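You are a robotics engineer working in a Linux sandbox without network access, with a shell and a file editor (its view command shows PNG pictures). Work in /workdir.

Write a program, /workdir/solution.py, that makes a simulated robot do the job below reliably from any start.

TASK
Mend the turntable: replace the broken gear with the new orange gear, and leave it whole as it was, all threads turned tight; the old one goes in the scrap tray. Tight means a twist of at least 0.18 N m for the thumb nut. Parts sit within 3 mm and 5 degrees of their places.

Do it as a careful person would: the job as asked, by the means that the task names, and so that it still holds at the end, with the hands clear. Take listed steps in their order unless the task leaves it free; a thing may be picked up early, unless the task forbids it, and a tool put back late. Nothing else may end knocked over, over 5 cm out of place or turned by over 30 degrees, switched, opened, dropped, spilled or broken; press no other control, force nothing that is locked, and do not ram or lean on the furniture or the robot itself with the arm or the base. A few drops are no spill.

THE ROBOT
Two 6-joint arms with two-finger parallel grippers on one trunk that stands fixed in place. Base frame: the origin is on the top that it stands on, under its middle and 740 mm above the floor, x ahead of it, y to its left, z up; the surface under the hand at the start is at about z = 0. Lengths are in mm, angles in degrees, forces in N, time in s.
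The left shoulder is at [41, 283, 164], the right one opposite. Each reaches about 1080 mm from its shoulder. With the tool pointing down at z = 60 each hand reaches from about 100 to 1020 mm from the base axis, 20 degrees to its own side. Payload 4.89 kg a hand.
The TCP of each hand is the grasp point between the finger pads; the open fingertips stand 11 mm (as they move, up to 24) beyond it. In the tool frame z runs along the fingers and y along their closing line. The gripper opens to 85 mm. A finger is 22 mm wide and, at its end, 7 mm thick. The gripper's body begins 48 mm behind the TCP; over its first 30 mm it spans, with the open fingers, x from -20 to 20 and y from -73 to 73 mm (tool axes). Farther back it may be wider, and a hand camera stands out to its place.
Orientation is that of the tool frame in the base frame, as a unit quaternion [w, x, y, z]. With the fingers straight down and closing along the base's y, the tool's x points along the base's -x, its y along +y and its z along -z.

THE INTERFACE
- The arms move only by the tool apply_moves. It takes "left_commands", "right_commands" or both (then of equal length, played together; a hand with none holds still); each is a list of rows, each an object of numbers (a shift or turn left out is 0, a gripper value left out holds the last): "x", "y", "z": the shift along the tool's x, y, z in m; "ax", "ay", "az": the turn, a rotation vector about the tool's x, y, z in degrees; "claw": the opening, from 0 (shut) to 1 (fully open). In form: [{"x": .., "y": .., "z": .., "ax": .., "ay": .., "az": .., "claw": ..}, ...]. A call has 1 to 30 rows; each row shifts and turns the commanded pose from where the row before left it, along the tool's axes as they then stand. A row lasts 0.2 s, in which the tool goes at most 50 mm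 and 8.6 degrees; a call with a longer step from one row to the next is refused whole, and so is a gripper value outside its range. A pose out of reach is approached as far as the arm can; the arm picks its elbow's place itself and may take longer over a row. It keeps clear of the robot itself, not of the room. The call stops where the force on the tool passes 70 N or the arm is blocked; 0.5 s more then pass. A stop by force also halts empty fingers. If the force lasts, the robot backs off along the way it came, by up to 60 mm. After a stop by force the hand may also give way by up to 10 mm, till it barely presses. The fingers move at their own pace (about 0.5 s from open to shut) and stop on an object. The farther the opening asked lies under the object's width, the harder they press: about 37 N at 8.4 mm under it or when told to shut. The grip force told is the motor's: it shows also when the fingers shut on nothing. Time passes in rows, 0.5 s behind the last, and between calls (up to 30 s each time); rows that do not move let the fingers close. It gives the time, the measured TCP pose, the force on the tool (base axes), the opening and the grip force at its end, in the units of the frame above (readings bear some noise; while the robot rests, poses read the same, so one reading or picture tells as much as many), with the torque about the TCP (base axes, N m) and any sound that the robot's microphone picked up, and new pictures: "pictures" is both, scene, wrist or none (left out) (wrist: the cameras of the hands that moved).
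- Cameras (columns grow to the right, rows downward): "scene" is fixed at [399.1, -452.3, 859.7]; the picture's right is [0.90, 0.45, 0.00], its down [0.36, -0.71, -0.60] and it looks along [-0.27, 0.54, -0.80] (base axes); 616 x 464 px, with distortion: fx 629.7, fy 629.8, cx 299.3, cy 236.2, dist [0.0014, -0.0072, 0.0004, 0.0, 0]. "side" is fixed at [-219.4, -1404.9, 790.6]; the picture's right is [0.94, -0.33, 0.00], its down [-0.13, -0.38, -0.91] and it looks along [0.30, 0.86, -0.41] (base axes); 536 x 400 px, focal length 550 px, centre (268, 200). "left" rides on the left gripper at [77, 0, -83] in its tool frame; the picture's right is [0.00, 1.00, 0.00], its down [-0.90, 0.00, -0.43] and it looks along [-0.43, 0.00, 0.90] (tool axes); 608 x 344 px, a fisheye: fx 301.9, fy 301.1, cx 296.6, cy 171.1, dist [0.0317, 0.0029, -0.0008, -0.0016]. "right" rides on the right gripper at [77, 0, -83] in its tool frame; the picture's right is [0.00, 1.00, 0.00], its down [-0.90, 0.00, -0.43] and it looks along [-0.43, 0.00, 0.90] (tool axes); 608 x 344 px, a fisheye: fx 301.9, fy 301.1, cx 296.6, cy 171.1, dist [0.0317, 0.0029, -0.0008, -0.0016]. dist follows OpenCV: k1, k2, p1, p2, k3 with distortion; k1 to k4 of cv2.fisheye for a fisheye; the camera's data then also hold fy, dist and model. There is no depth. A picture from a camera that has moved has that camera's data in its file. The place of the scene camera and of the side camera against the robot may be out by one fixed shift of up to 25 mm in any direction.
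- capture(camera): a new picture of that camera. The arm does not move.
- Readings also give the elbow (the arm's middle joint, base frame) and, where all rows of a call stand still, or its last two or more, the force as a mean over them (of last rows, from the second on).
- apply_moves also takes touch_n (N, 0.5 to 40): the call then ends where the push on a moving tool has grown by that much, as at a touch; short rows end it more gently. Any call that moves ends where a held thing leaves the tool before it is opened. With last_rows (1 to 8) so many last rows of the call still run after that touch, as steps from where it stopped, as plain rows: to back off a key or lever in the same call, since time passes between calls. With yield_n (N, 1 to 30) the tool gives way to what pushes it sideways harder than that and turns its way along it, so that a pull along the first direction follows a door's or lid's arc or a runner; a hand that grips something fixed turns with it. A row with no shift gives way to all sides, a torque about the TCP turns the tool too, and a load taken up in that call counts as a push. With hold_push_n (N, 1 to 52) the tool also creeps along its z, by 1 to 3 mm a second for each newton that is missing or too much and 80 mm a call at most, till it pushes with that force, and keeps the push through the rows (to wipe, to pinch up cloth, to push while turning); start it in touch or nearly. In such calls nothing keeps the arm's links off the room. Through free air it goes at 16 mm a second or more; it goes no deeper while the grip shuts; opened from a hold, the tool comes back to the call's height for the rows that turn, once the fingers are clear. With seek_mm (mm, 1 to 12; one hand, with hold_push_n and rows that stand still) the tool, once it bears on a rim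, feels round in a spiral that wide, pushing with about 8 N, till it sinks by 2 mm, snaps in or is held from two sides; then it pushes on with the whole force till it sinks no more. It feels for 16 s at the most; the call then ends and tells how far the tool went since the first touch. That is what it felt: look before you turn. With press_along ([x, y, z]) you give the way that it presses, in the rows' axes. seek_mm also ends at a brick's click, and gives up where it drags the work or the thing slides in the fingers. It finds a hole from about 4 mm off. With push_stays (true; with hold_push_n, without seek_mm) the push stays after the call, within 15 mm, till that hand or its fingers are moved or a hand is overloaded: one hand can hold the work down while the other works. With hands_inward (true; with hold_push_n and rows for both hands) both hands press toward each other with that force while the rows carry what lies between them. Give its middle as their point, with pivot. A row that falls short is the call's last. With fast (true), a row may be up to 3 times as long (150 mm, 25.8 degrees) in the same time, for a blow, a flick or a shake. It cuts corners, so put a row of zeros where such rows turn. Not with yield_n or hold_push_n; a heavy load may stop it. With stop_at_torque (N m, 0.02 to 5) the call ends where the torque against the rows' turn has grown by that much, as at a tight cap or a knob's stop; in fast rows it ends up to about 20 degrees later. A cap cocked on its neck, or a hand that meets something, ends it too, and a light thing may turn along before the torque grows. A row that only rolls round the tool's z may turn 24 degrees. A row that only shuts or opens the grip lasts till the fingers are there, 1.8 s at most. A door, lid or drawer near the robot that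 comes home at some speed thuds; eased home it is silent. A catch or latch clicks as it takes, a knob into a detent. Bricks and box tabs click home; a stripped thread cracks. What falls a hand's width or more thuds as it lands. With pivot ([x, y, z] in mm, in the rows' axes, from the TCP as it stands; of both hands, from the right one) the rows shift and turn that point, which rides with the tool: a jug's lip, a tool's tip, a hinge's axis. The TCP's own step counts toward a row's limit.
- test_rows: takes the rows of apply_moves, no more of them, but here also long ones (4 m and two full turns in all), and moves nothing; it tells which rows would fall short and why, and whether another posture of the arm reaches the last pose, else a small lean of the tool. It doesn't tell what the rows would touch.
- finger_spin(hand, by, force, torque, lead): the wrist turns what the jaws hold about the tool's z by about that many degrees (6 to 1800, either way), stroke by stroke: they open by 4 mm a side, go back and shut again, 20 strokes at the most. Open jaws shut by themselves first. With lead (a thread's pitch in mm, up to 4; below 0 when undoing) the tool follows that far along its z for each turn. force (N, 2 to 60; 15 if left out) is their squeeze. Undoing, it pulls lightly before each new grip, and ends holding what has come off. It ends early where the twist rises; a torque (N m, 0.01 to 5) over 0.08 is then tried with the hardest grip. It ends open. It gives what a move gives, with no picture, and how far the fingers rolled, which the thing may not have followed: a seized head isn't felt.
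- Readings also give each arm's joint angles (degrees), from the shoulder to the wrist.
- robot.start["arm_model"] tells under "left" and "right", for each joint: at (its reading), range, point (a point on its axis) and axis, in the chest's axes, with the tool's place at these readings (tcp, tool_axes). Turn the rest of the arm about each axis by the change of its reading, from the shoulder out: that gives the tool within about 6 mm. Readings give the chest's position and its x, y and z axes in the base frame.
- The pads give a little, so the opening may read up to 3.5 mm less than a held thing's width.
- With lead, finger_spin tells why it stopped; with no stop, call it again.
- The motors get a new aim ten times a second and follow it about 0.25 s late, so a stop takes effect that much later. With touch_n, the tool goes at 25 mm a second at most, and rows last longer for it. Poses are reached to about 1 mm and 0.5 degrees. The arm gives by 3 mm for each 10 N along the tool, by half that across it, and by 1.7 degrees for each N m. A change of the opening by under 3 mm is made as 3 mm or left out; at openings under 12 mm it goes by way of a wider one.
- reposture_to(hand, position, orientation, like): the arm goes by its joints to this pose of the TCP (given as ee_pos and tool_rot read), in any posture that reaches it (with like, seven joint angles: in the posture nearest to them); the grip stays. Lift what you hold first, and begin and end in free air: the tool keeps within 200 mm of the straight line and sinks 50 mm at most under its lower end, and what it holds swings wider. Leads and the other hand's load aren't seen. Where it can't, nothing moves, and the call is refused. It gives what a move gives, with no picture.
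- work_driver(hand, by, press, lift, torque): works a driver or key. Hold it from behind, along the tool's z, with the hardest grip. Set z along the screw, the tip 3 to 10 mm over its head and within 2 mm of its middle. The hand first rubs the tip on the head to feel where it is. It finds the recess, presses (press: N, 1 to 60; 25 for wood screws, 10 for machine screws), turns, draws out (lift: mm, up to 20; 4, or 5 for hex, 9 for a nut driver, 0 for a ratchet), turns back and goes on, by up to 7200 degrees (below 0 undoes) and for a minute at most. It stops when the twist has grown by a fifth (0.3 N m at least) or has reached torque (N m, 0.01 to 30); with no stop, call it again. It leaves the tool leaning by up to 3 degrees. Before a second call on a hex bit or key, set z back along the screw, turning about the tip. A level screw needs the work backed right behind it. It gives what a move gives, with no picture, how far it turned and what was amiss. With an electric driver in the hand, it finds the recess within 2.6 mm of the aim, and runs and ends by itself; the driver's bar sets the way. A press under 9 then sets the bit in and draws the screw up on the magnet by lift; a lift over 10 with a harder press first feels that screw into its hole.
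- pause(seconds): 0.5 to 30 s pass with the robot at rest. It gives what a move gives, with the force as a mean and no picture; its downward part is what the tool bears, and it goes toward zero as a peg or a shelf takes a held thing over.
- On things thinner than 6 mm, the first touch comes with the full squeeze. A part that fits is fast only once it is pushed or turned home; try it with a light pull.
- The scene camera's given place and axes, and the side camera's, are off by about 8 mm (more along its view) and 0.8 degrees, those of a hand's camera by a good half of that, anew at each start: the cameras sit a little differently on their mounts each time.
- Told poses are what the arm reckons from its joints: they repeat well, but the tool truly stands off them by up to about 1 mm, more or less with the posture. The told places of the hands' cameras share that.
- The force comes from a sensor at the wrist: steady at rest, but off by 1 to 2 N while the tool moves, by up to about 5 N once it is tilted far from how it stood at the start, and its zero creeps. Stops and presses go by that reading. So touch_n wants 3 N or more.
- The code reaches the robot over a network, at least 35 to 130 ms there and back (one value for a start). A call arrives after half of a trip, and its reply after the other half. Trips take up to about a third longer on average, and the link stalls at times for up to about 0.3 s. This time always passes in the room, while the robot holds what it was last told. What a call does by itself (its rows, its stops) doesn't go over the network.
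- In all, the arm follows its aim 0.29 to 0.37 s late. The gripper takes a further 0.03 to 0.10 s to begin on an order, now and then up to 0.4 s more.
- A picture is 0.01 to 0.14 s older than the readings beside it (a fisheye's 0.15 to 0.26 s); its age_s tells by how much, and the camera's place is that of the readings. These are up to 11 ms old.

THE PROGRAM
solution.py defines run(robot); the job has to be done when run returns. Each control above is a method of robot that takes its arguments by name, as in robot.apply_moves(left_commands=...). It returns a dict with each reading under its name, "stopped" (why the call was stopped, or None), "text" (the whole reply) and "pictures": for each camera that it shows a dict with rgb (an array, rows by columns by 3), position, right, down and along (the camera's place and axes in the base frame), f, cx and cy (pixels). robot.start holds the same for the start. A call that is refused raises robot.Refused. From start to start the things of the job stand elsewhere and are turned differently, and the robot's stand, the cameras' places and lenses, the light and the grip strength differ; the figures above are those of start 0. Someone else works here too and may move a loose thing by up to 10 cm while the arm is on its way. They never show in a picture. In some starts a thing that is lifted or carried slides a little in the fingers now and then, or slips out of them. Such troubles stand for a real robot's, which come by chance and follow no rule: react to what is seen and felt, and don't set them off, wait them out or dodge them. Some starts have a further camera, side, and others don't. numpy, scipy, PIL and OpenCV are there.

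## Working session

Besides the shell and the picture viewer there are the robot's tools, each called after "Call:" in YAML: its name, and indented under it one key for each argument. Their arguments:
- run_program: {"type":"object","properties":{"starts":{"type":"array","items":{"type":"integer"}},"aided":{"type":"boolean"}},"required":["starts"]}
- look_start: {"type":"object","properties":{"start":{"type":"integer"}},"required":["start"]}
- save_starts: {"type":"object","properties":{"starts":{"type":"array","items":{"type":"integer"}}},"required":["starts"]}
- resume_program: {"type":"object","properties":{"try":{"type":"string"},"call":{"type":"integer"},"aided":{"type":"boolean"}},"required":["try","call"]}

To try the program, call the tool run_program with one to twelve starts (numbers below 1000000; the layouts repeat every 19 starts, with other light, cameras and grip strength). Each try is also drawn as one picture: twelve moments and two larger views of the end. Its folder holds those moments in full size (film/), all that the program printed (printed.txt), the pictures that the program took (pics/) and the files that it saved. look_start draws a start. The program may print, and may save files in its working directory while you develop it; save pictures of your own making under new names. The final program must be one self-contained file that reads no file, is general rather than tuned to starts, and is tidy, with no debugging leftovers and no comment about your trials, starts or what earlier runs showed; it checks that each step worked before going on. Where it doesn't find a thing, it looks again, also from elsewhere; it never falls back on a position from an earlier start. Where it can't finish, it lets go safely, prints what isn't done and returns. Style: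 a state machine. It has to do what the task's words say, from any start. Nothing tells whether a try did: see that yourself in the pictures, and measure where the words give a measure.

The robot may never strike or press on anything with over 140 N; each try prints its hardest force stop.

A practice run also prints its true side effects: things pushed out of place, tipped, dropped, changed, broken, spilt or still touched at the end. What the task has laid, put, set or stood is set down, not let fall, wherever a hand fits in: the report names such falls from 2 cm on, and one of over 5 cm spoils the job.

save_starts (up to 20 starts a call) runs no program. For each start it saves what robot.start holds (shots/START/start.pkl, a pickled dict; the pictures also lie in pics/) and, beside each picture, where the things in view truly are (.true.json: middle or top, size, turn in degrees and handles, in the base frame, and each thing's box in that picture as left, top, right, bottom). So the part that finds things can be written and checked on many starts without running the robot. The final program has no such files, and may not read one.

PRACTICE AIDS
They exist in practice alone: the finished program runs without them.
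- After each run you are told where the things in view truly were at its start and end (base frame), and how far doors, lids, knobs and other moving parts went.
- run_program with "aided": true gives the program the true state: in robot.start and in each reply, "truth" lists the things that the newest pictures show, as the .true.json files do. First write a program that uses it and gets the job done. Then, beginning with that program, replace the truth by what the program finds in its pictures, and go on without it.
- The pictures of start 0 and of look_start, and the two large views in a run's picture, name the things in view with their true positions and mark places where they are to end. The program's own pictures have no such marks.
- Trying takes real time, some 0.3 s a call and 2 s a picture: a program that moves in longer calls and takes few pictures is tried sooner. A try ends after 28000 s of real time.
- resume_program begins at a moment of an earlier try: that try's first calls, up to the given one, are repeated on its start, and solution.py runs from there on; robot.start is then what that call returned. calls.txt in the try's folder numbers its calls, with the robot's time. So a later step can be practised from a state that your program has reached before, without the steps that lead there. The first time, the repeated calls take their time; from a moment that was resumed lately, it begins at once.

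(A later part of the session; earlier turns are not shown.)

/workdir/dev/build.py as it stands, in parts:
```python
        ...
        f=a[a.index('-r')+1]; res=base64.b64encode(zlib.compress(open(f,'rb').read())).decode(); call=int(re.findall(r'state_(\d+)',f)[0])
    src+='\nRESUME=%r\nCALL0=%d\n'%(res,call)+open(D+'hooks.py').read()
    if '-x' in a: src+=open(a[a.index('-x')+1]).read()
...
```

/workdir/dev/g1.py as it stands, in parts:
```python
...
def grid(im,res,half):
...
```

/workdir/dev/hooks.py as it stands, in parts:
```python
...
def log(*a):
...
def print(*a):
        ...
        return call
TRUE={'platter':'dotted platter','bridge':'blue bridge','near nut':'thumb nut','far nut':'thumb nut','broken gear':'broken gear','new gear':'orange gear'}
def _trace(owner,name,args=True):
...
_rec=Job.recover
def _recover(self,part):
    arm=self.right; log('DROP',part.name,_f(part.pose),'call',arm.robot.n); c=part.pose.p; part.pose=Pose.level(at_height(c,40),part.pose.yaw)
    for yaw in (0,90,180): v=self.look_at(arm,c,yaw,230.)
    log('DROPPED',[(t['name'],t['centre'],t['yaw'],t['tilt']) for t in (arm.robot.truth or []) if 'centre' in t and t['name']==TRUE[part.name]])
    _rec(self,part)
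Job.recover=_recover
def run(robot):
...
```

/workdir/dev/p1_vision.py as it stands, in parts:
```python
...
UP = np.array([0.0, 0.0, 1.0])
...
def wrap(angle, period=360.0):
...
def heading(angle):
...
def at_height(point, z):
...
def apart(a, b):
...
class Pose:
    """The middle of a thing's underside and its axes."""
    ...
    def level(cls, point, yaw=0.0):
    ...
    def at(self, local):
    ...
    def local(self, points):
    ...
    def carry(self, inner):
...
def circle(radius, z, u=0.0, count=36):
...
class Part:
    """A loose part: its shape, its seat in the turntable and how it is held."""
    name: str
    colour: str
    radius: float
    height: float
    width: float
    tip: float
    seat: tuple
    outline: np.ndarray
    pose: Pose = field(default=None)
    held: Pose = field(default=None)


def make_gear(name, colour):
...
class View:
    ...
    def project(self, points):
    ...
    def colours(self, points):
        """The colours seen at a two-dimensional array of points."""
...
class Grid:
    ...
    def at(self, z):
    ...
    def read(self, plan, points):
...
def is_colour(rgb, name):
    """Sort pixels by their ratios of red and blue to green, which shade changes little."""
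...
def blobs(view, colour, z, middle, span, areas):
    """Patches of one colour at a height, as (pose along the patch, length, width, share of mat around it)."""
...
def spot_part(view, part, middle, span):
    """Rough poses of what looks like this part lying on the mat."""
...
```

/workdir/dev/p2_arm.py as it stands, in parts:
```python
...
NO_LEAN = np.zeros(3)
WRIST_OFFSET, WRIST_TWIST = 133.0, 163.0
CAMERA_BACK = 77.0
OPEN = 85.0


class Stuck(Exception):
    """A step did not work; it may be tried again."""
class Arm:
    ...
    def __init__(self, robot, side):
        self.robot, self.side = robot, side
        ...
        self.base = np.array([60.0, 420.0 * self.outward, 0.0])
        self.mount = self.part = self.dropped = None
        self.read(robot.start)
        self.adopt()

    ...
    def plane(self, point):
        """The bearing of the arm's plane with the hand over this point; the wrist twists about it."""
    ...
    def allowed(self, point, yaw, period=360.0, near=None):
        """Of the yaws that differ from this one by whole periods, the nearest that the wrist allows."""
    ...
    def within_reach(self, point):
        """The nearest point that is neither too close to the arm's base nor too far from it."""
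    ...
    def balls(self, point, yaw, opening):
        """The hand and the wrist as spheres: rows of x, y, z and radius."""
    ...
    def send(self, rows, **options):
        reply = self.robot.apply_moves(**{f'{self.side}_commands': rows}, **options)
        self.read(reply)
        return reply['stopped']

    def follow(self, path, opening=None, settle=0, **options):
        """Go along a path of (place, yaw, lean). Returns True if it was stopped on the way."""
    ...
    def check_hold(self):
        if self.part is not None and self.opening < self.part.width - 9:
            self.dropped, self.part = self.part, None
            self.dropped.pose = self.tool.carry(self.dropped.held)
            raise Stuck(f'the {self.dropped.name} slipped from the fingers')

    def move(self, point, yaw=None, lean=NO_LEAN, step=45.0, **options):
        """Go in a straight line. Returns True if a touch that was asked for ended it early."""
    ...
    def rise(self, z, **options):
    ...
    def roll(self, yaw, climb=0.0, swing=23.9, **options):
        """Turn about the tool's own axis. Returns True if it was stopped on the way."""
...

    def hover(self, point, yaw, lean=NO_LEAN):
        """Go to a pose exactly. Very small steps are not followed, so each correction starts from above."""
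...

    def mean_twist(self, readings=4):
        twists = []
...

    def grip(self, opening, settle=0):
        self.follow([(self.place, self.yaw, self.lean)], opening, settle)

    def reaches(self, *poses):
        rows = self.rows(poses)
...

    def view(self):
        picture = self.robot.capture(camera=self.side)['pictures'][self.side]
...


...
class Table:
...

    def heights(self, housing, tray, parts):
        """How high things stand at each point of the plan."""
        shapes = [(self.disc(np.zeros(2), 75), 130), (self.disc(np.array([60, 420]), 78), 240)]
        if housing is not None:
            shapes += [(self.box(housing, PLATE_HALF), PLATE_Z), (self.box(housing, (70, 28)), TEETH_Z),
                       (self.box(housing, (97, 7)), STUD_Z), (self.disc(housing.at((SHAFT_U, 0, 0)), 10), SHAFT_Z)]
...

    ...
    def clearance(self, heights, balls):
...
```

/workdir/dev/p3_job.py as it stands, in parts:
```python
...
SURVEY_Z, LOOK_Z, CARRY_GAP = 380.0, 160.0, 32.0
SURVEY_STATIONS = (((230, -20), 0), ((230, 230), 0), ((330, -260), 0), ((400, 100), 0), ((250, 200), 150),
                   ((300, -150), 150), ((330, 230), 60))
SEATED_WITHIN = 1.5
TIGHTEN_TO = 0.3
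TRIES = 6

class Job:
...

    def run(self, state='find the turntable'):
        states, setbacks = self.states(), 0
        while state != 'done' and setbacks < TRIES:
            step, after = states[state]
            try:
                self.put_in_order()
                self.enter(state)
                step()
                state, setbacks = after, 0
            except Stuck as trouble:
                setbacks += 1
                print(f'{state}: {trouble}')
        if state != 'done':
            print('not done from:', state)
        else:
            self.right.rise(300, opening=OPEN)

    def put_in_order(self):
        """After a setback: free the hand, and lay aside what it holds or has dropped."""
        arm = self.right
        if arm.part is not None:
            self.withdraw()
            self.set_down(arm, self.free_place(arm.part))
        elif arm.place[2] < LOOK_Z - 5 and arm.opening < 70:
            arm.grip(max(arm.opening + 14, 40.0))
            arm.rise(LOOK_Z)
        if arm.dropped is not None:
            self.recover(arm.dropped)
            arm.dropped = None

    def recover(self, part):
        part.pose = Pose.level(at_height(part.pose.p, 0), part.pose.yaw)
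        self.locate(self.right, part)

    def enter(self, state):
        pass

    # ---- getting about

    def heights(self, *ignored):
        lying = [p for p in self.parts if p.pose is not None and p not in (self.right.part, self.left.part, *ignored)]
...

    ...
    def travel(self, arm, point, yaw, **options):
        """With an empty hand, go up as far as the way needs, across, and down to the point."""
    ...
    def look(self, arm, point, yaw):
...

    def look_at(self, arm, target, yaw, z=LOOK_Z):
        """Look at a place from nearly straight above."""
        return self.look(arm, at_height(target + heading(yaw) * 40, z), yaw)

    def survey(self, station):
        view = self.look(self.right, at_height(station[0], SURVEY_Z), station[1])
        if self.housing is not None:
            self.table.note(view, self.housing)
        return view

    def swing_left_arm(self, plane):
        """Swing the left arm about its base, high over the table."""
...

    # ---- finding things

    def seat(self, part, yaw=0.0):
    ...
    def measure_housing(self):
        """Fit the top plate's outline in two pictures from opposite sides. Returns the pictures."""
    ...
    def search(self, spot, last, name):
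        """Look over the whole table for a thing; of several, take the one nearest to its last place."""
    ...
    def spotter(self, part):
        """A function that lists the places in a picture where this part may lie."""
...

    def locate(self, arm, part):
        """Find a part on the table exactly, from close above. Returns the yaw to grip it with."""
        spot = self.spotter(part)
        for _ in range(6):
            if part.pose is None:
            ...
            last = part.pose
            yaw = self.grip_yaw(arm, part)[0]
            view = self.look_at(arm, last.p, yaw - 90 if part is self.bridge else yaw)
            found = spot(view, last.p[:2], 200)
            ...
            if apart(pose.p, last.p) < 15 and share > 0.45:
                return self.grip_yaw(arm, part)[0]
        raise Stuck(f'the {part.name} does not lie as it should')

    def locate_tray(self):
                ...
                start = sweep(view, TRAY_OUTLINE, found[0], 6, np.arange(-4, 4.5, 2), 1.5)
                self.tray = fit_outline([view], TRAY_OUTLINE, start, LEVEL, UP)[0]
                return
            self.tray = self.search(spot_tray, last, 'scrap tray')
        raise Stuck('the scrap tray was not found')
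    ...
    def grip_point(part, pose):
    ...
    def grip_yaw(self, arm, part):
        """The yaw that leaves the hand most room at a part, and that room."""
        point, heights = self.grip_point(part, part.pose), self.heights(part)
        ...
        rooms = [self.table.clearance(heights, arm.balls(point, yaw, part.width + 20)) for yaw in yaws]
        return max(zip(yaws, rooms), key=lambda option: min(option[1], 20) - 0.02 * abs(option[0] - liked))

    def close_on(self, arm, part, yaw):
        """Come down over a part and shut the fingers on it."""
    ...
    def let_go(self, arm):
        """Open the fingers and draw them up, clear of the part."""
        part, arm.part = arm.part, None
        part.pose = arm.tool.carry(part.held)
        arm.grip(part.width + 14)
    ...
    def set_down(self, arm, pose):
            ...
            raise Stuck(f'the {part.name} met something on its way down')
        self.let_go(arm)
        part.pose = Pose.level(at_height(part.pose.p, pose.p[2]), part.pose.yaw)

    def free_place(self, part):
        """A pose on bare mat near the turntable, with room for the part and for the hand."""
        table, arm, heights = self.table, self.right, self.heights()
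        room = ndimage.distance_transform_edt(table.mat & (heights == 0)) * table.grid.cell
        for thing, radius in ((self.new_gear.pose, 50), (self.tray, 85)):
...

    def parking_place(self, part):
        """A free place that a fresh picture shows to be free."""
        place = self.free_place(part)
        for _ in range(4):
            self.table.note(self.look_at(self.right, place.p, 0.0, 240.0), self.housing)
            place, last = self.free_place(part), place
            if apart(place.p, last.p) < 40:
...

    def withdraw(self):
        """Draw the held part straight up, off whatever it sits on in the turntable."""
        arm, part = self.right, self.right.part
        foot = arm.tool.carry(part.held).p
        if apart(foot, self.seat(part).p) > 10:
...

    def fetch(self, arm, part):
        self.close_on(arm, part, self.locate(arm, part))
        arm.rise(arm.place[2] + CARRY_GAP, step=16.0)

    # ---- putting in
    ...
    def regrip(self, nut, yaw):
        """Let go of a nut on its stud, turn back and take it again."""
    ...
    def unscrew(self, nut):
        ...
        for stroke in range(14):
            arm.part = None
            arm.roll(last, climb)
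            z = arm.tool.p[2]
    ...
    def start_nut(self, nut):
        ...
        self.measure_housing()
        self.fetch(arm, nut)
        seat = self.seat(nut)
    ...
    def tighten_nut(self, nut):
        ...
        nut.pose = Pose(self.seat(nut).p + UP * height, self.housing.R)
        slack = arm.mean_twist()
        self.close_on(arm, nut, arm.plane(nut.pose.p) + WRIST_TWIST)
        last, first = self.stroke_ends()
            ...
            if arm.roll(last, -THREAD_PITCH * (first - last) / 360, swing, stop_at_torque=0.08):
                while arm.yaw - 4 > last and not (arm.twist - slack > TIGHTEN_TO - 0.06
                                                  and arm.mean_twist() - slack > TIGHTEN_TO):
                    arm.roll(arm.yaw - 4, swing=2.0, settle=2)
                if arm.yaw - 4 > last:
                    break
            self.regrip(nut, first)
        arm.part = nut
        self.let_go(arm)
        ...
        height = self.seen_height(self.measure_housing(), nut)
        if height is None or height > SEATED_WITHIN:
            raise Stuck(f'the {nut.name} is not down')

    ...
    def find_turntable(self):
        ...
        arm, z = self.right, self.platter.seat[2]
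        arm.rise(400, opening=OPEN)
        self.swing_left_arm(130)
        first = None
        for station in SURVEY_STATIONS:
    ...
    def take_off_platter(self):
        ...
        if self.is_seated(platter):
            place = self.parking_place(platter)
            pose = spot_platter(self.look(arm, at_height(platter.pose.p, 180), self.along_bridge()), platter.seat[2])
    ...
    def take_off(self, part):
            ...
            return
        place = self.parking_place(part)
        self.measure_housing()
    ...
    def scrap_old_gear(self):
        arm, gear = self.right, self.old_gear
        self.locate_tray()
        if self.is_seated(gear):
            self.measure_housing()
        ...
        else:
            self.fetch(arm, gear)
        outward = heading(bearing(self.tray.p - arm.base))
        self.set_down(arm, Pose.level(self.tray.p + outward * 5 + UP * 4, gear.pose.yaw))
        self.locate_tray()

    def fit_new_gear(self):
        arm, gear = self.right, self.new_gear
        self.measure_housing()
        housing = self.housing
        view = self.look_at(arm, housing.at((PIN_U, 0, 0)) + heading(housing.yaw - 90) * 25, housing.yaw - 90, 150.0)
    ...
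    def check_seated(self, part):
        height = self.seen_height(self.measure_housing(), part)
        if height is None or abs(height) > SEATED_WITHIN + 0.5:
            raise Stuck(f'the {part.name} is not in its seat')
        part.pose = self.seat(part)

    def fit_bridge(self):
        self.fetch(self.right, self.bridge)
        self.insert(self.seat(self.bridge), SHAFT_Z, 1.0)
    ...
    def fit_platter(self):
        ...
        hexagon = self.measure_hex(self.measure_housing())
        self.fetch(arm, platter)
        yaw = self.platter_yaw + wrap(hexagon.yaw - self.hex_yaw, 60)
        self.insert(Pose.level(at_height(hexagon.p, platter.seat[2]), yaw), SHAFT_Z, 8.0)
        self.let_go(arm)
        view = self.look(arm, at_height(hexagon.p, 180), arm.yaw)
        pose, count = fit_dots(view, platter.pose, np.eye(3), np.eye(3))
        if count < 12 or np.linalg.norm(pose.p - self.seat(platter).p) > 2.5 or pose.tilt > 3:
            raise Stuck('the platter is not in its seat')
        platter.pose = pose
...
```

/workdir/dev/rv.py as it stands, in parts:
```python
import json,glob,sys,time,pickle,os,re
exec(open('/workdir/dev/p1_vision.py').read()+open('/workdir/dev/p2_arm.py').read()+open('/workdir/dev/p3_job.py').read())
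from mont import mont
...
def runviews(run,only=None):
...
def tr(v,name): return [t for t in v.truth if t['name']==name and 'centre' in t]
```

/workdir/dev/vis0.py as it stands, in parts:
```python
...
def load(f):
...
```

```bash
cd /workdir/runs && ls | tail -20 | tr '\n' ' '; ls 009_start7; for s in 007_start0 007_start3 007_start10 009_start7 009_start8 009_start13 009_start14; do echo $s; python3 - $s <<'E'
import sys,re
on=False;out=[]
for l in open(sys.argv[1]+'/log.txt'):
    if l.startswith('STATE'):
        if out: print('  ',' '.join(out[:46]))
        on='tighten' in l; out=[]
    if on and l.startswith('  #'):
        m=re.search(r'n(\d+) .* y(\S+) f .* mz (\S+) w (\S+)',l)
        if 'STOP' in l and 'torque' in l: out.append('|STOP')
        if out and m and int(m[1])>0 and float(m[4])<30: out.append('%.2f'%float(m[3]))
E
done; python3 - <<'E'
import json,glob,numpy as np
for s in range(19):
    t={}
    for f in glob.glob(f'/workdir/shots/{s}/pics/*.true.json'):
        d=json.load(open(f)); d=d if isinstance(d,list) else d.get('things',d)
        for x in d:
            if 'centre' in x: t[x['name']]=x['centre']
    g=t.get('orange gear'); h=t.get('turntable housing'); tr=[v for k,v in t.items() if 'tray' in k]
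    print(s,h and np.round(h[:2]),g and (np.round(g[:2]),round(np.hypot(g[0]-60,g[1]+420)),round(np.hypot(g[0]-60,g[1]-420))),tr and np.round(tr[0][:2]),[(k[:7],np.round(v[:2])) for k,v in t.items() if k in('filament spool','stepper motor')])
E
```

```text
006_start10 006_start12 006_start13 007_start0 007_start10 007_start13 007_start3 008_start0 009_start1 009_start11 009_start12 009_start13 009_start14 009_start2 009_start4 009_start5 009_start6 009_start7 009_start8 009_start9 calls.txt
film
film.png
log.txt
pics
printed.txt
solution.py
state_000.pkl
state_022.pkl
state_031.pkl
state_055.pkl
state_109.pkl
state_161.pkl
state_185.pkl
state_208.pkl
state_239.pkl
state_261.pkl
state_288.pkl
state_356.pkl
state_382.pkl
state_460.pkl
views.pkl
007_start0
   |STOP -0.06 -0.03 0.07 0.10 0.06 0.19 0.24 0.24 0.31
   |STOP -0.09 -0.04 0.06 0.14 0.14 0.11 0.08 -0.04 0.00 0.21 0.12 0.34
007_start3
   |STOP 0.06 0.08 0.17 0.23 0.31 0.36
   |STOP -0.06 -0.02 0.06 0.12 0.13 0.19 0.23 0.31
007_start10
   |STOP -0.03 0.01 0.06 0.07 0.09 0.11 0.15 0.17 0.28 0.30 0.36
   |STOP -0.06 0.00 0.09 0.17 0.17 0.24 0.42
009_start7
   |STOP -0.10 0.06 0.08 0.18 0.13 0.04 -0.01 -0.09 -0.06 0.16 0.21 0.28 0.25 0.51 0.55
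   |STOP -0.11 0.11 0.06 0.14 0.20 0.32 0.43 0.55 0.61 -0.19 |STOP -0.38 0.36 0.44
009_start8
   |STOP -0.09 0.07 0.13 0.18 0.23 0.27 0.46 0.44 0.53 0.43 0.40 0.34 0.30 0.22 0.14 0.09 0.03 -0.05 -0.16 0.24 0.44 -0.23 |STOP -0.01 0.58 0.40 0.29 0.29 0.26 0.13 0.18 0.08 0.02 -0.09 -0.18 0.14 0.51 0.42 0.35 0.35 0.28 0.23 0.05 0.07 0.02
   |STOP -0.07 0.04 0.06 0.11 0.11 0.12 0.13 0.40 0.25 0.43 0.27 0.49 -0.16 |STOP -0.30 0.46
009_start13
   |STOP -0.06 0.06 0.07 0.07 -0.02 -0.09 0.10 0.15 0.20 0.26 0.34 0.39 0.41 0.49 0.38 0.40 0.31 0.31 0.27 0.19 0.09 0.05 -0.06 -0.19 0.22 0.41 0.32 0.31 0.40 0.23 0.05 |STOP 0.00 0.38 0.36 0.27 0.25 0.19 0.05 0.07 -0.04 -0.14 0.19 0.47 0.39
   |STOP -0.10 0.04 0.10 0.16 0.25 0.28 0.37 0.34 0.38 0.60 0.49 0.46
009_start14
   |STOP -0.07 0.04 0.08 0.06 0.12 0.19 0.27 0.26 0.30 0.55 0.45 -0.19 |STOP -0.41 0.38 0.52 0.48 0.33 0.29 0.25 0.19 0.03 0.06 -0.03 -0.10 0.08 0.36 0.48 0.46 0.40 0.40 0.28 0.30 0.19 0.10 0.04 -0.08 -0.15 0.37 0.58
   |STOP -0.08 0.08 0.02 0.07 0.27 0.32 0.36 0.29 0.20 0.41
0 [220.   0.] (array([257., 164.]), 616, 323) [ 150. -212.] [('filamen', array([570., 560.])), ('stepper', array([ 600., -580.]))]
1 [270.  50.] (array([167., 192.]), 621, 252) [ 281. -199.] []
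2 [220. 200.] (array([410., 268.]), 772, 382) [306. -93.] []
3 [220. 150.] (array([259., 347.]), 792, 212) [277. -88.] [('filamen', array([570., 710.]))]
4 [270. 150.] (array([130., 304.]), 727, 135) [ 354. -194.] [('filamen', array([620., 710.]))]
5 None (array([293., 187.]), 650, 330) [] []
6 [320.  50.] (array([441., 109.]), 652, 492) [ 378. -149.] [('filamen', array([670., 610.]))]
7 [270. 150.] (array([315., 364.]), 824, 261) [ 418. -167.] []
8 [320.  50.] (array([539., 299.]), 864, 494) [ 366. -142.] [('filamen', array([670., 610.]))]
9 None (array([272., 285.]), 736, 251) [ 341. -241.] [('filamen', array([570., 610.])), ('stepper', array([ 600., -530.]))]
10 [320. 200.] (array([265., 393.]), 838, 207) [478. -87.] [('filamen', array([670., 760.]))]
11 [320. 100.] (array([262., 266.]), 715, 254) [ 278. -107.] [('filamen', array([670., 660.]))]
12 [320.   0.] (array([215.,  57.]), 502, 395) [ 429. -271.] [('stepper', array([ 700., -580.]))]
13 [320. 100.] (array([355., 317.]), 794, 312) [ 314. -192.] [('filamen', array([670., 660.]))]
14 None (array([253., 319.]), 764, 218) [ 269. -127.] [('filamen', array([570., 660.]))]
15 [320.   0.] (array([396., 156.]), 667, 427) [ 431. -292.] [('stepper', array([ 700., -580.]))]
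16 None (array([270., 208.]), 662, 298) [ 305. -291.] [('stepper', array([ 600., -580.]))]
17 None (array([391., 335.]), 824, 342) [ 333. -195.] [('filamen', array([620., 610.]))]
18 [320. 100.] (array([212., 276.]), 712, 209) [ 451. -196.] []
```

```bash
cd /workdir/dev && grep -n "seen_height new gear" ../runs/009_start{1,11,7,8,13,14}/log.txt | cut -c1-150 && cat > t.py <<'E'
from rv import *
ims=[]
for run in ('009_start1','009_start7'):
    l=[l for l in open(f'/workdir/runs/{run}/log.txt') if 'seen_height' in l and 'new gear' in l][0]
    ns=[int(x) for x in re.findall(r'V(\d+)',l)]
    vs=runviews(run,ns)
    for n in ns:
        v=vs[n]; g=tr(v,'orange gear')[0]; q=v.project(np.array(g['centre'])).astype(int)
        ims.append(cv2.resize(v.rgb[q[1]-60:q[1]+60,q[0]-80:q[0]+80,::-1].astype(np.uint8),None,fx=4,fy=4,interpolation=cv2.INTER_CUBIC))
cv2.imwrite('/workdir/pics/v.png',np.vstack([np.hstack(ims[:2]),np.hstack(ims[2:])]))
E
grep -h "seen_height" ../runs/009_start{1,7}/log.txt | head; python3 t.py
```

```text
  seen_height [V234 V236] new gear => 10.69
  seen_height [V237 V239] new gear => -0.07
  seen_height [V259 V261] bridge => -0.20
  seen_height [V291 V293] far nut => 5.43
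  seen_height [V354 V356] far nut => 0.16
  seen_height [V385 V387] near nut => 5.42
  seen_height [V458 V460] near nut => 0.00
```

View /workdir/pics/v.png

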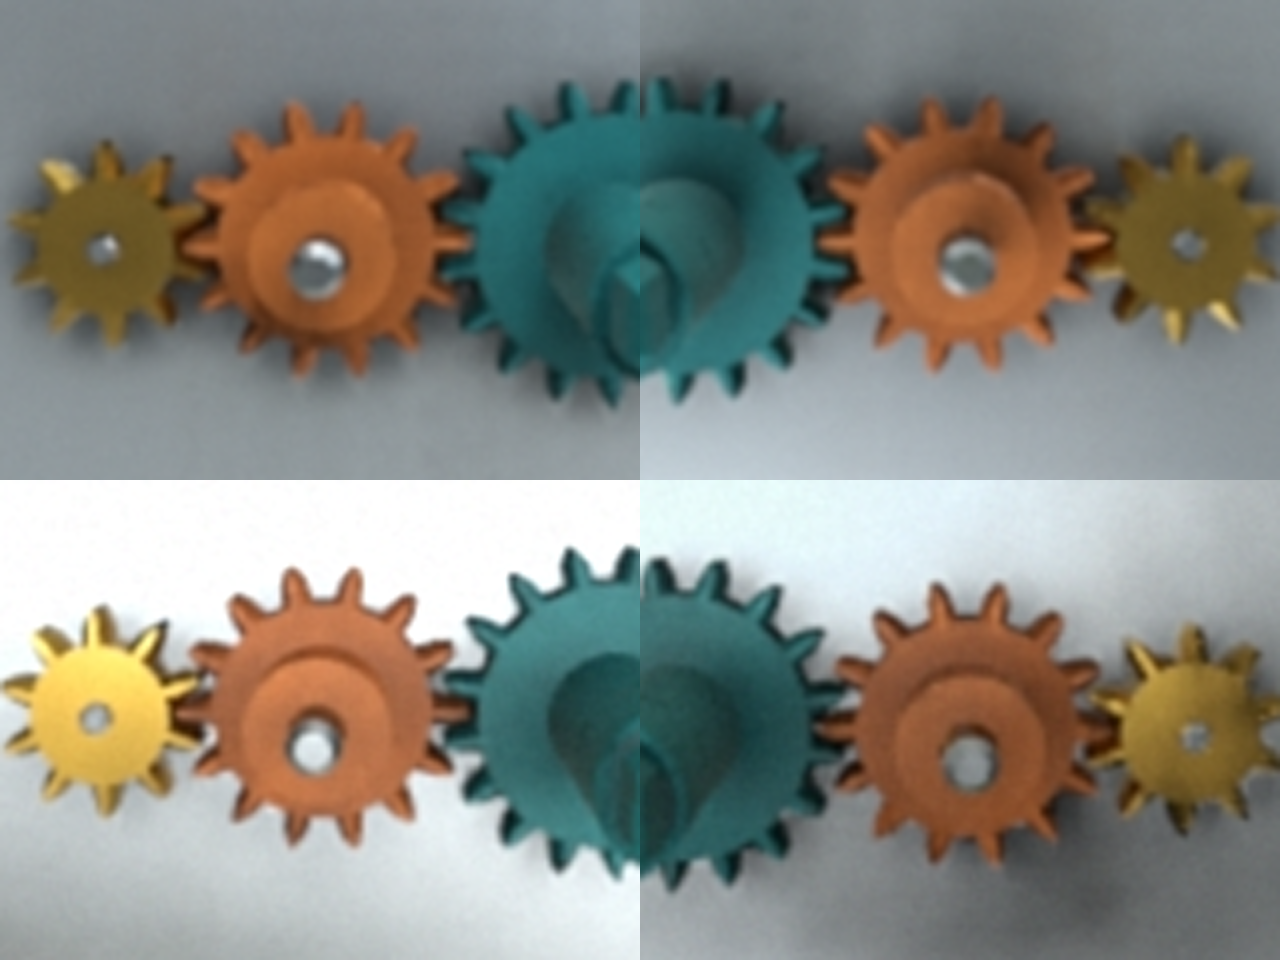

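```bash
cd /workdir/dev && cp p2_arm.py old_p2.py && cp p3_job.py old_p3.py && python3 - <<'E'
import re
def sub(f, pairs):
    s=open(f).read()
    for a,b in pairs:
        assert s.count(a)==1,(f,a[:60],s.count(a))
        s=s.replace(a,b)
    open(f,'w').write(s)
def cut(f,a,b,new):
    s=open(f).read(); i=s.index(a); j=s.index(b,i)
    open(f,'w').write(s[:i]+new+s[j:])

sub('p1_vision.py',[("    held: Pose = field(default=None)\n","    held: Pose = field(default=None)\n    astray: bool = False\n")])
sub('p2_arm.py',[
("self.mount = self.part = self.dropped = None","self.mount = self.part = None"),
("""        reply = self.robot.apply_moves(**{f'{self.side}_commands': rows}, **options)
""","""        try:
            reply = self.robot.apply_moves(**{f'{self.side}_commands': rows}, **options)
        except self.robot.Refused as refusal:
            raise Stuck(f'the robot refused a move: {refusal}') from refusal
"""),
("""            self.dropped, self.part = self.part, None
            self.dropped.pose = self.tool.carry(self.dropped.held)
            raise Stuck(f'the {self.dropped.name} slipped from the fingers')
""","""            part, self.part = self.part, None
            part.pose, part.astray = self.tool.carry(part.held), True
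            raise Stuck(f'the {part.name} slipped from the fingers')
"""),
("""    def hover(self,""",'''    def folded(self, plane):
        """The hand's place when the arm is drawn in, high over its base."""
        return self.base + heading(plane) * 170 + heading(plane - 90 * self.outward) * WRIST_OFFSET + UP * FOLDED_Z

    def swing(self, plane):
        """Draw the arm in and turn it about its base."""
        start = self.plane(self.place)
        self.rise(FOLDED_Z)
        self.move(self.folded(start), start)
        planes = np.linspace(start, plane, 2 + int(abs(plane - start) / 7))[1:]
        if self.follow([(self.folded(p), p, NO_LEAN) for p in planes]):
            raise Stuck(f'the {self.side} arm was stopped')

    def hover(self,'''),
("OPEN = 85.0\n","OPEN = 85.0\nFOLDED_Z = 480.0\n"),
("""    def heights(self, housing, tray, parts):""",'''    def far_edge(self):
        """Where the mat ends; a wall may stand behind it."""
        rows = np.nonzero(self.mat.sum(1) >= 20)[0]
        return self.points[rows[-1] if len(rows) else -1, 0, 0]

    def heights(self, housing, tray, parts):'''),
("""        if housing is not None:
            shapes +=""","""        shapes.append((self.points[..., 0] > max(self.far_edge(), 680), 600))
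        if housing is not None:
            shapes +="""),
])
cut('p2_arm.py','    def mean_twist(','    def grip(','')
cut('p2_arm.py','    def reaches(','    def view(','')

f='p3_job.py'
sub(f,[("TIGHTEN_TO = 0.3\n","TIGHTEN_TO = 0.26\nRIGHT_REACH, PARKED_PLANE = 845.0, -110.0\n")])
cut(f,'    def run(self, state','    # ---- getting about','''    def run(self, state='find the turntable'):
        states, setbacks = self.states(), 0
        while state != 'done' and setbacks < TRIES:
            step, after = states[state]
            try:
                self.put_in_order()
                self.enter(state)
                step()
                state, setbacks = after, 0
            except Stuck as trouble:
                setbacks += 1
                print(f'{state}: {trouble}')
        if state != 'done':
            print('not done:', ', '.join(list(states)[list(states).index(state):]))
        for arm in (self.right, self.left):
            self.stand_clear(arm)

    def put_in_order(self):
        """Free both hands, park the left arm and get back any part that has gone astray."""
        for arm in (self.right, self.left):
            self.free_hand(arm)
        if apart(self.left.place, self.left.folded(PARKED_PLANE)) > 20:
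            self.right.rise(max(self.right.place[2], SURVEY_Z), opening=OPEN)
            self.left.swing(PARKED_PLANE)
        for part in self.parts:
            if part.astray:
                self.recover(part)

    def free_hand(self, arm):
        if arm.part is not None:
            self.withdraw(arm)
            self.set_down(arm, self.free_place(arm, arm.part))
        elif arm.place[2] < LOOK_Z - 15:
            arm.grip(min(max(arm.opening + 14, 40.0), OPEN))
            arm.rise(LOOK_Z)

    def stand_clear(self, arm):
        """End with an empty hand, high over the table. What can't be laid aside is put down where it is."""
        for way_out in (self.free_hand, self.put_down_here):
            try:
                way_out(arm)
                arm.rise(max(arm.place[2], 300.0), opening=OPEN)
                return
            except Stuck as trouble:
                print(trouble)

    def put_down_here(self, arm):
        if arm.part is not None:
            arm.rise(10.0, touch_n=4)
            self.let_go(arm)

    def recover(self, part):
        part.pose = Pose.level(at_height(part.pose.p, 0), part.pose.yaw)
        self.locate(self.right, part)
        part.astray = False

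    def enter(self, state):
        pass

''')
cut(f,'    def look_at(','    def survey(','''    def look_at(self, arm, target, yaw, z=LOOK_Z):
        """Look at a place from nearly straight above, from where the hand has room."""
        heights = self.heights()
        points = [arm.within_reach(at_height(target + heading(yaw) * ahead, z + up))
                  for up in (0, 140) for ahead in (40, 0, -40)]
        roomy = (point for point in points if self.table.clearance(heights, arm.balls(point, yaw, OPEN)) > 15)
        return self.look(arm, next(roomy, points[-1]), yaw)

''')
cut(f,'    def swing_left_arm(','    # ---- finding things','')
cut(f,'    def free_place(','    def parking_place(','''    def free_place(self, arm, part):
        """A pose on bare mat near the turntable, with room for the part and for the hand."""
        table, heights = self.table, self.heights()
        room = ndimage.distance_transform_edt(table.mat & (heights == 0)) * table.grid.cell
        points = np.array([p for p in table.points[::3, ::3].reshape(-1, 3) if p[0] < table.far_edge() - 160
                           and all(310 < apart(p, a.base) < 740 for a in (arm, self.right))])
        spine, girth = (np.linspace(-90, 90, 9), 22) if part is self.bridge else ([0], part.radius)
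        options = []
        for swing in ((0, -30, 30, -60, -90) if part is self.bridge else (0,)):
            along = np.outer(spine, heading(self.housing.yaw + swing))
            margins = table.grid.read(room, points[:, None] + along).min(1) - girth
            costs = np.linalg.norm(points - self.housing.p, axis=1) + abs(swing) + 5 * np.maximum(40 - margins, 0)
            options += [(costs[i], swing, points[i]) for i in np.nonzero(margins > 12)[0]]
        for _, swing, point in sorted(options, key=lambda option: option[0]):
            yaw = arm.allowed(point, self.housing.yaw + swing, 180, near=arm.plane(point))
            pose = Pose.level(point, self.housing.yaw + swing)
            if table.clearance(heights, arm.balls(self.grip_point(part, pose), yaw, part.width + 20)) > 15:
                return pose
        raise Stuck(f'there is no room for the {part.name}')

''')
sub(f,[
("    def parking_place(self, part):","    def parking_place(self, arm, part):"),
("        place = self.free_place(part)\n","        place = self.free_place(arm, part)\n"),
("place, last = self.free_place(part), place","place, last = self.free_place(arm, part), place"),
("self.parking_place(platter)","self.parking_place(arm, platter)"),
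("self.parking_place(part)","self.parking_place(self.right, part)"),
("    def withdraw(self):","    def withdraw(self, arm):"),
("""        arm, part = self.right, self.right.part
        foot = arm""","""        part = arm.part
        foot = arm"""),
("        self.withdraw()\n","        self.withdraw(self.right)\n"),
("""    def fetch(self, arm, part):
        self.close_on(arm, part, self.locate(arm, part))
        arm.rise(arm.place[2] + CARRY_GAP, step=16.0)
""",'''    def pick_up(self, arm, part):
        self.close_on(arm, part, self.grip_yaw(arm, part))
        arm.rise(arm.place[2] + CARRY_GAP, step=16.0)

    def fetch(self, part):
        """Take a part from the table with the right hand; the left one first brings what lies too far for it."""
        self.locate(part)
        if apart(part.pose.p, self.right.base) > RIGHT_REACH:
            place = self.parking_place(self.left, part)
            self.travel(self.right, at_height(SURVEY_STATIONS[2][0], SURVEY_Z), 0.0, opening=OPEN)
            self.left.swing(self.left.plane(part.pose.p))
            self.pick_up(self.left, part)
            self.set_down(self.left, Pose.level(place.p, part.pose.yaw))
            self.left.swing(PARKED_PLANE)
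            self.locate(part)
        self.pick_up(self.right, part)
'''),
("self.fetch(arm, nut)","self.fetch(nut)"),
("""        else:
            self.fetch(arm, gear)""","""        else:
            self.fetch(gear)"""),
("self.fetch(arm, platter)","self.fetch(platter)"),
("self.fetch(self.right, self.bridge)","self.fetch(self.bridge)"),
("        self.fetch(arm, gear)\n        in_line","        self.fetch(gear)\n        in_line"),
("self.locate(self.right, part)","self.locate(part)"),
('''    def locate(self, arm, part):
        """Find a part on the table exactly, from close above. Returns the yaw to grip it with."""
        spot = self.spotter(part)
''','''    def locate(self, part):
        """Find a part on the table exactly, from close above."""
        arm, spot = self.right, self.spotter(part)
'''),
("            yaw = self.grip_yaw(arm, part)[0]\n","            yaw = self.grip_yaw(arm, part)\n"),
("                return self.grip_yaw(arm, part)[0]\n","                return\n"),
('"""The yaw that leaves the hand most room at a part, and that room."""','"""The yaw that leaves the hand most room at a part."""'),
("0.02 * abs(option[0] - liked))","0.02 * abs(option[0] - liked))[0]"),
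("""        arm.rise(400, opening=OPEN)
        self.swing_left_arm(130)
""",""),
("        slack = arm.mean_twist()\n","        slack = arm.twist\n"),
("""                while arm.yaw - 4 > last and not (arm.twist - slack > TIGHTEN_TO - 0.06
                                                  and arm.mean_twist() - slack > TIGHTEN_TO):
                    arm.roll(arm.yaw - 4, swing=2.0, settle=2)
                if arm.yaw - 4 > last:
                    break
            self.regrip(nut, first)
""","""                while arm.yaw - 3 > last and sorted(twists)[-2] < TIGHTEN_TO:
                    arm.roll(arm.yaw - 3, swing=1.5, settle=2)
                    twists.append(arm.twist - slack)
            if sorted(twists)[-2] >= TIGHTEN_TO:
                break
            self.regrip(nut, first)
"""),
("""        arm.part = None
        for _ in range(12):""","""        arm.part, twists = None, [0.0, 0.0]
        for _ in range(12):"""),
("""        if height is None or height > SEATED_WITHIN:
            raise Stuck(f'the {nut.name} is not down')""","""        if height is None or height > SEATED_WITHIN or sorted(twists)[-2] < TIGHTEN_TO:
            raise Stuck(f'the {nut.name} is not tight')"""),
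("""        self.let_go(arm)
        self.check_seated(gear)
""","""        self.let_go(arm)
        gear.pose = self.seat(gear)
        web = gear.pose.at(circle(14.5, 12.0)[None, :, :3])
        if min(is_colour(view.colours(web), gear.colour).mean() for view in self.measure_housing()) < 0.7:
            gear.astray = True
            raise Stuck('the new gear is not on its pin')
"""),
("""        if height is None or abs(height) > SEATED_WITHIN + 0.5:
""","""        if height is None or abs(height) > SEATED_WITHIN + 0.5:
            part.astray = True
"""),
("""SHAFT_Z, 8.0)
""","""SHAFT_Z, 8.0)
        turned = wrap(arm.tool.carry(platter.held).yaw - self.platter_yaw)
        if abs(turned) > 2:
            arm.roll(arm.yaw - turned, swing=2.0, settle=2, stop_at_torque=0.15)
"""),
("""            raise Stuck('the platter is not in its seat')""","""            platter.astray = True
            raise Stuck('the platter is not in its seat')"""),
("""        arm, gear = self.right, self.old_gear
        self.locate_tray()
""","""        arm, gear = self.right, self.old_gear
        self.locate_tray()
"""),
("""gear.pose.yaw))
        self.locate_tray()
""","""gear.pose.yaw))
        view = self.locate_tray()
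        seen = spot_part(view, gear, self.tray.p[:2], 120)
        if not any(np.all(np.abs(self.tray.local(pose.p)[:2]) < (40, 30)) for pose in seen):
            gear.astray = True
            raise Stuck('the broken gear is not in the tray')
"""),
("""LEVEL, UP)[0]
                return
""","""LEVEL, UP)[0]
                return view
"""),
])
s=open('hooks.py').read()
s=s.replace("    _rec(self,part)\n","    part.pose=Pose.level(c,part.pose.yaw); _rec(self,part)\n")
open('hooks.py','w').write(s)
E
grep -h "spot_part\|spot_tray" ../runs/009_start7/log.txt | head -0; cat > t.py <<'E'
from rv import *
for run in ['009_start%d'%i for i in (1,7,8,11,13,14)]+['007_start%d'%i for i in (0,3,10)]:
    L=open(f'/workdir/runs/{run}/log.txt').read()
    seg=L[L.index('STATE scrap'):L.index('STATE fit the new')]
    n=int(re.findall(r'spot_tray V(\d+)',seg)[-1])
    v=runviews(run,[n]).get(n)
    if v is None: continue
    g=tr(v,'broken gear'); t=[x for x in v.truth if 'tray' in x['name']][0]
    print(run,g and g[0]['centre'],[np.round(p.p,1) for p in spot_part(v,make_gear('broken gear','grey'),np.array(t['centre'][:2]),120)],[(round(b[1]),round(b[2]),round(b[3],2)) for b in blobs(v,'grey',9.,np.array(t['centre'][:2]),120,(300,9000))])
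E
python3 t.py; python3 build.py
```

```text
built 1477Traceback (most recent call last):
  File "/workdir/dev/t.py", line 9, in <module>
    print(run,g and g[0]['centre'],[np.round(p.p,1) for p in spot_part(v,make_gear('broken gear','grey'),np.array(t['centre'][:2]),120)],[(round(b[1]),round(b[2]),round(b[3],2)) for b in blobs(v,'grey',9.,np.array(t['centre'][:2]),120,(300,9000))])
                                                                                                                  ~^^^^^^^^^^
KeyError: 'centre'
```

```bash
cd /workdir/dev && sed -i "s/t=\[x for x in v.truth if 'tray' in x\['name'\]\]\[0\]/t=[x for x in v.truth if 'tray' in x['name'] and 'centre' in x][0]/" t.py && python3 t.py; cat ../runs/009_start7/printed.txt | head -20
```

```text
009_start1 [285.0, -196.0, 17.0] [array([ 285.1, -194.9,    0. ])] [(39, 36, np.float64(1.0))]
009_start7 [422.0, -164.0, 17.0] [array([ 422.1, -163.6,    0. ])] [(38, 35, np.float64(1.0))]
009_start8 [368.0, -142.0, 17.0] [array([ 369.4, -140.9,    0. ])] [(117, 33, np.float64(1.0)), (36, 35, np.float64(1.0))]
009_start11 [280.0, -103.0, 17.0] [array([ 279.9, -102.1,    0. ]), array([ 371.8, -206.8,    0. ])] [(39, 36, np.float64(1.0)), (105, 20, np.float64(0.99)), (46, 34, np.float64(0.99))]
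009_start13 [317.0, -190.0, 17.0] [array([ 316.6, -189.4,    0. ]), array([ 410.8, -287.2,    0. ])] [(37, 34, np.float64(1.0)), (44, 40, np.float64(0.99))]
009_start14 [271.0, -124.0, 17.0] [array([ 271.3, -123.3,    0. ])] [(36, 34, np.float64(1.0)), (46, 9, np.float64(0.92))]
007_start0 [155.0, -210.0, 17.0] [array([ 157.1, -213.1,    0. ])] [(40, 35, np.float64(1.0)), (99, 21, np.float64(1.0))]
007_start3 [277.0, -86.0, 17.0] [array([275.9, -95.1,   0. ])] [(39, 36, np.float64(1.0))]
007_start10 [486.0, -85.0, 17.0] [array([484. , -87.8,   0. ]), array([570.2,  11.2,   0. ])] [(37, 35, np.float64(1.0)), (50, 38, np.float64(0.99))]
```

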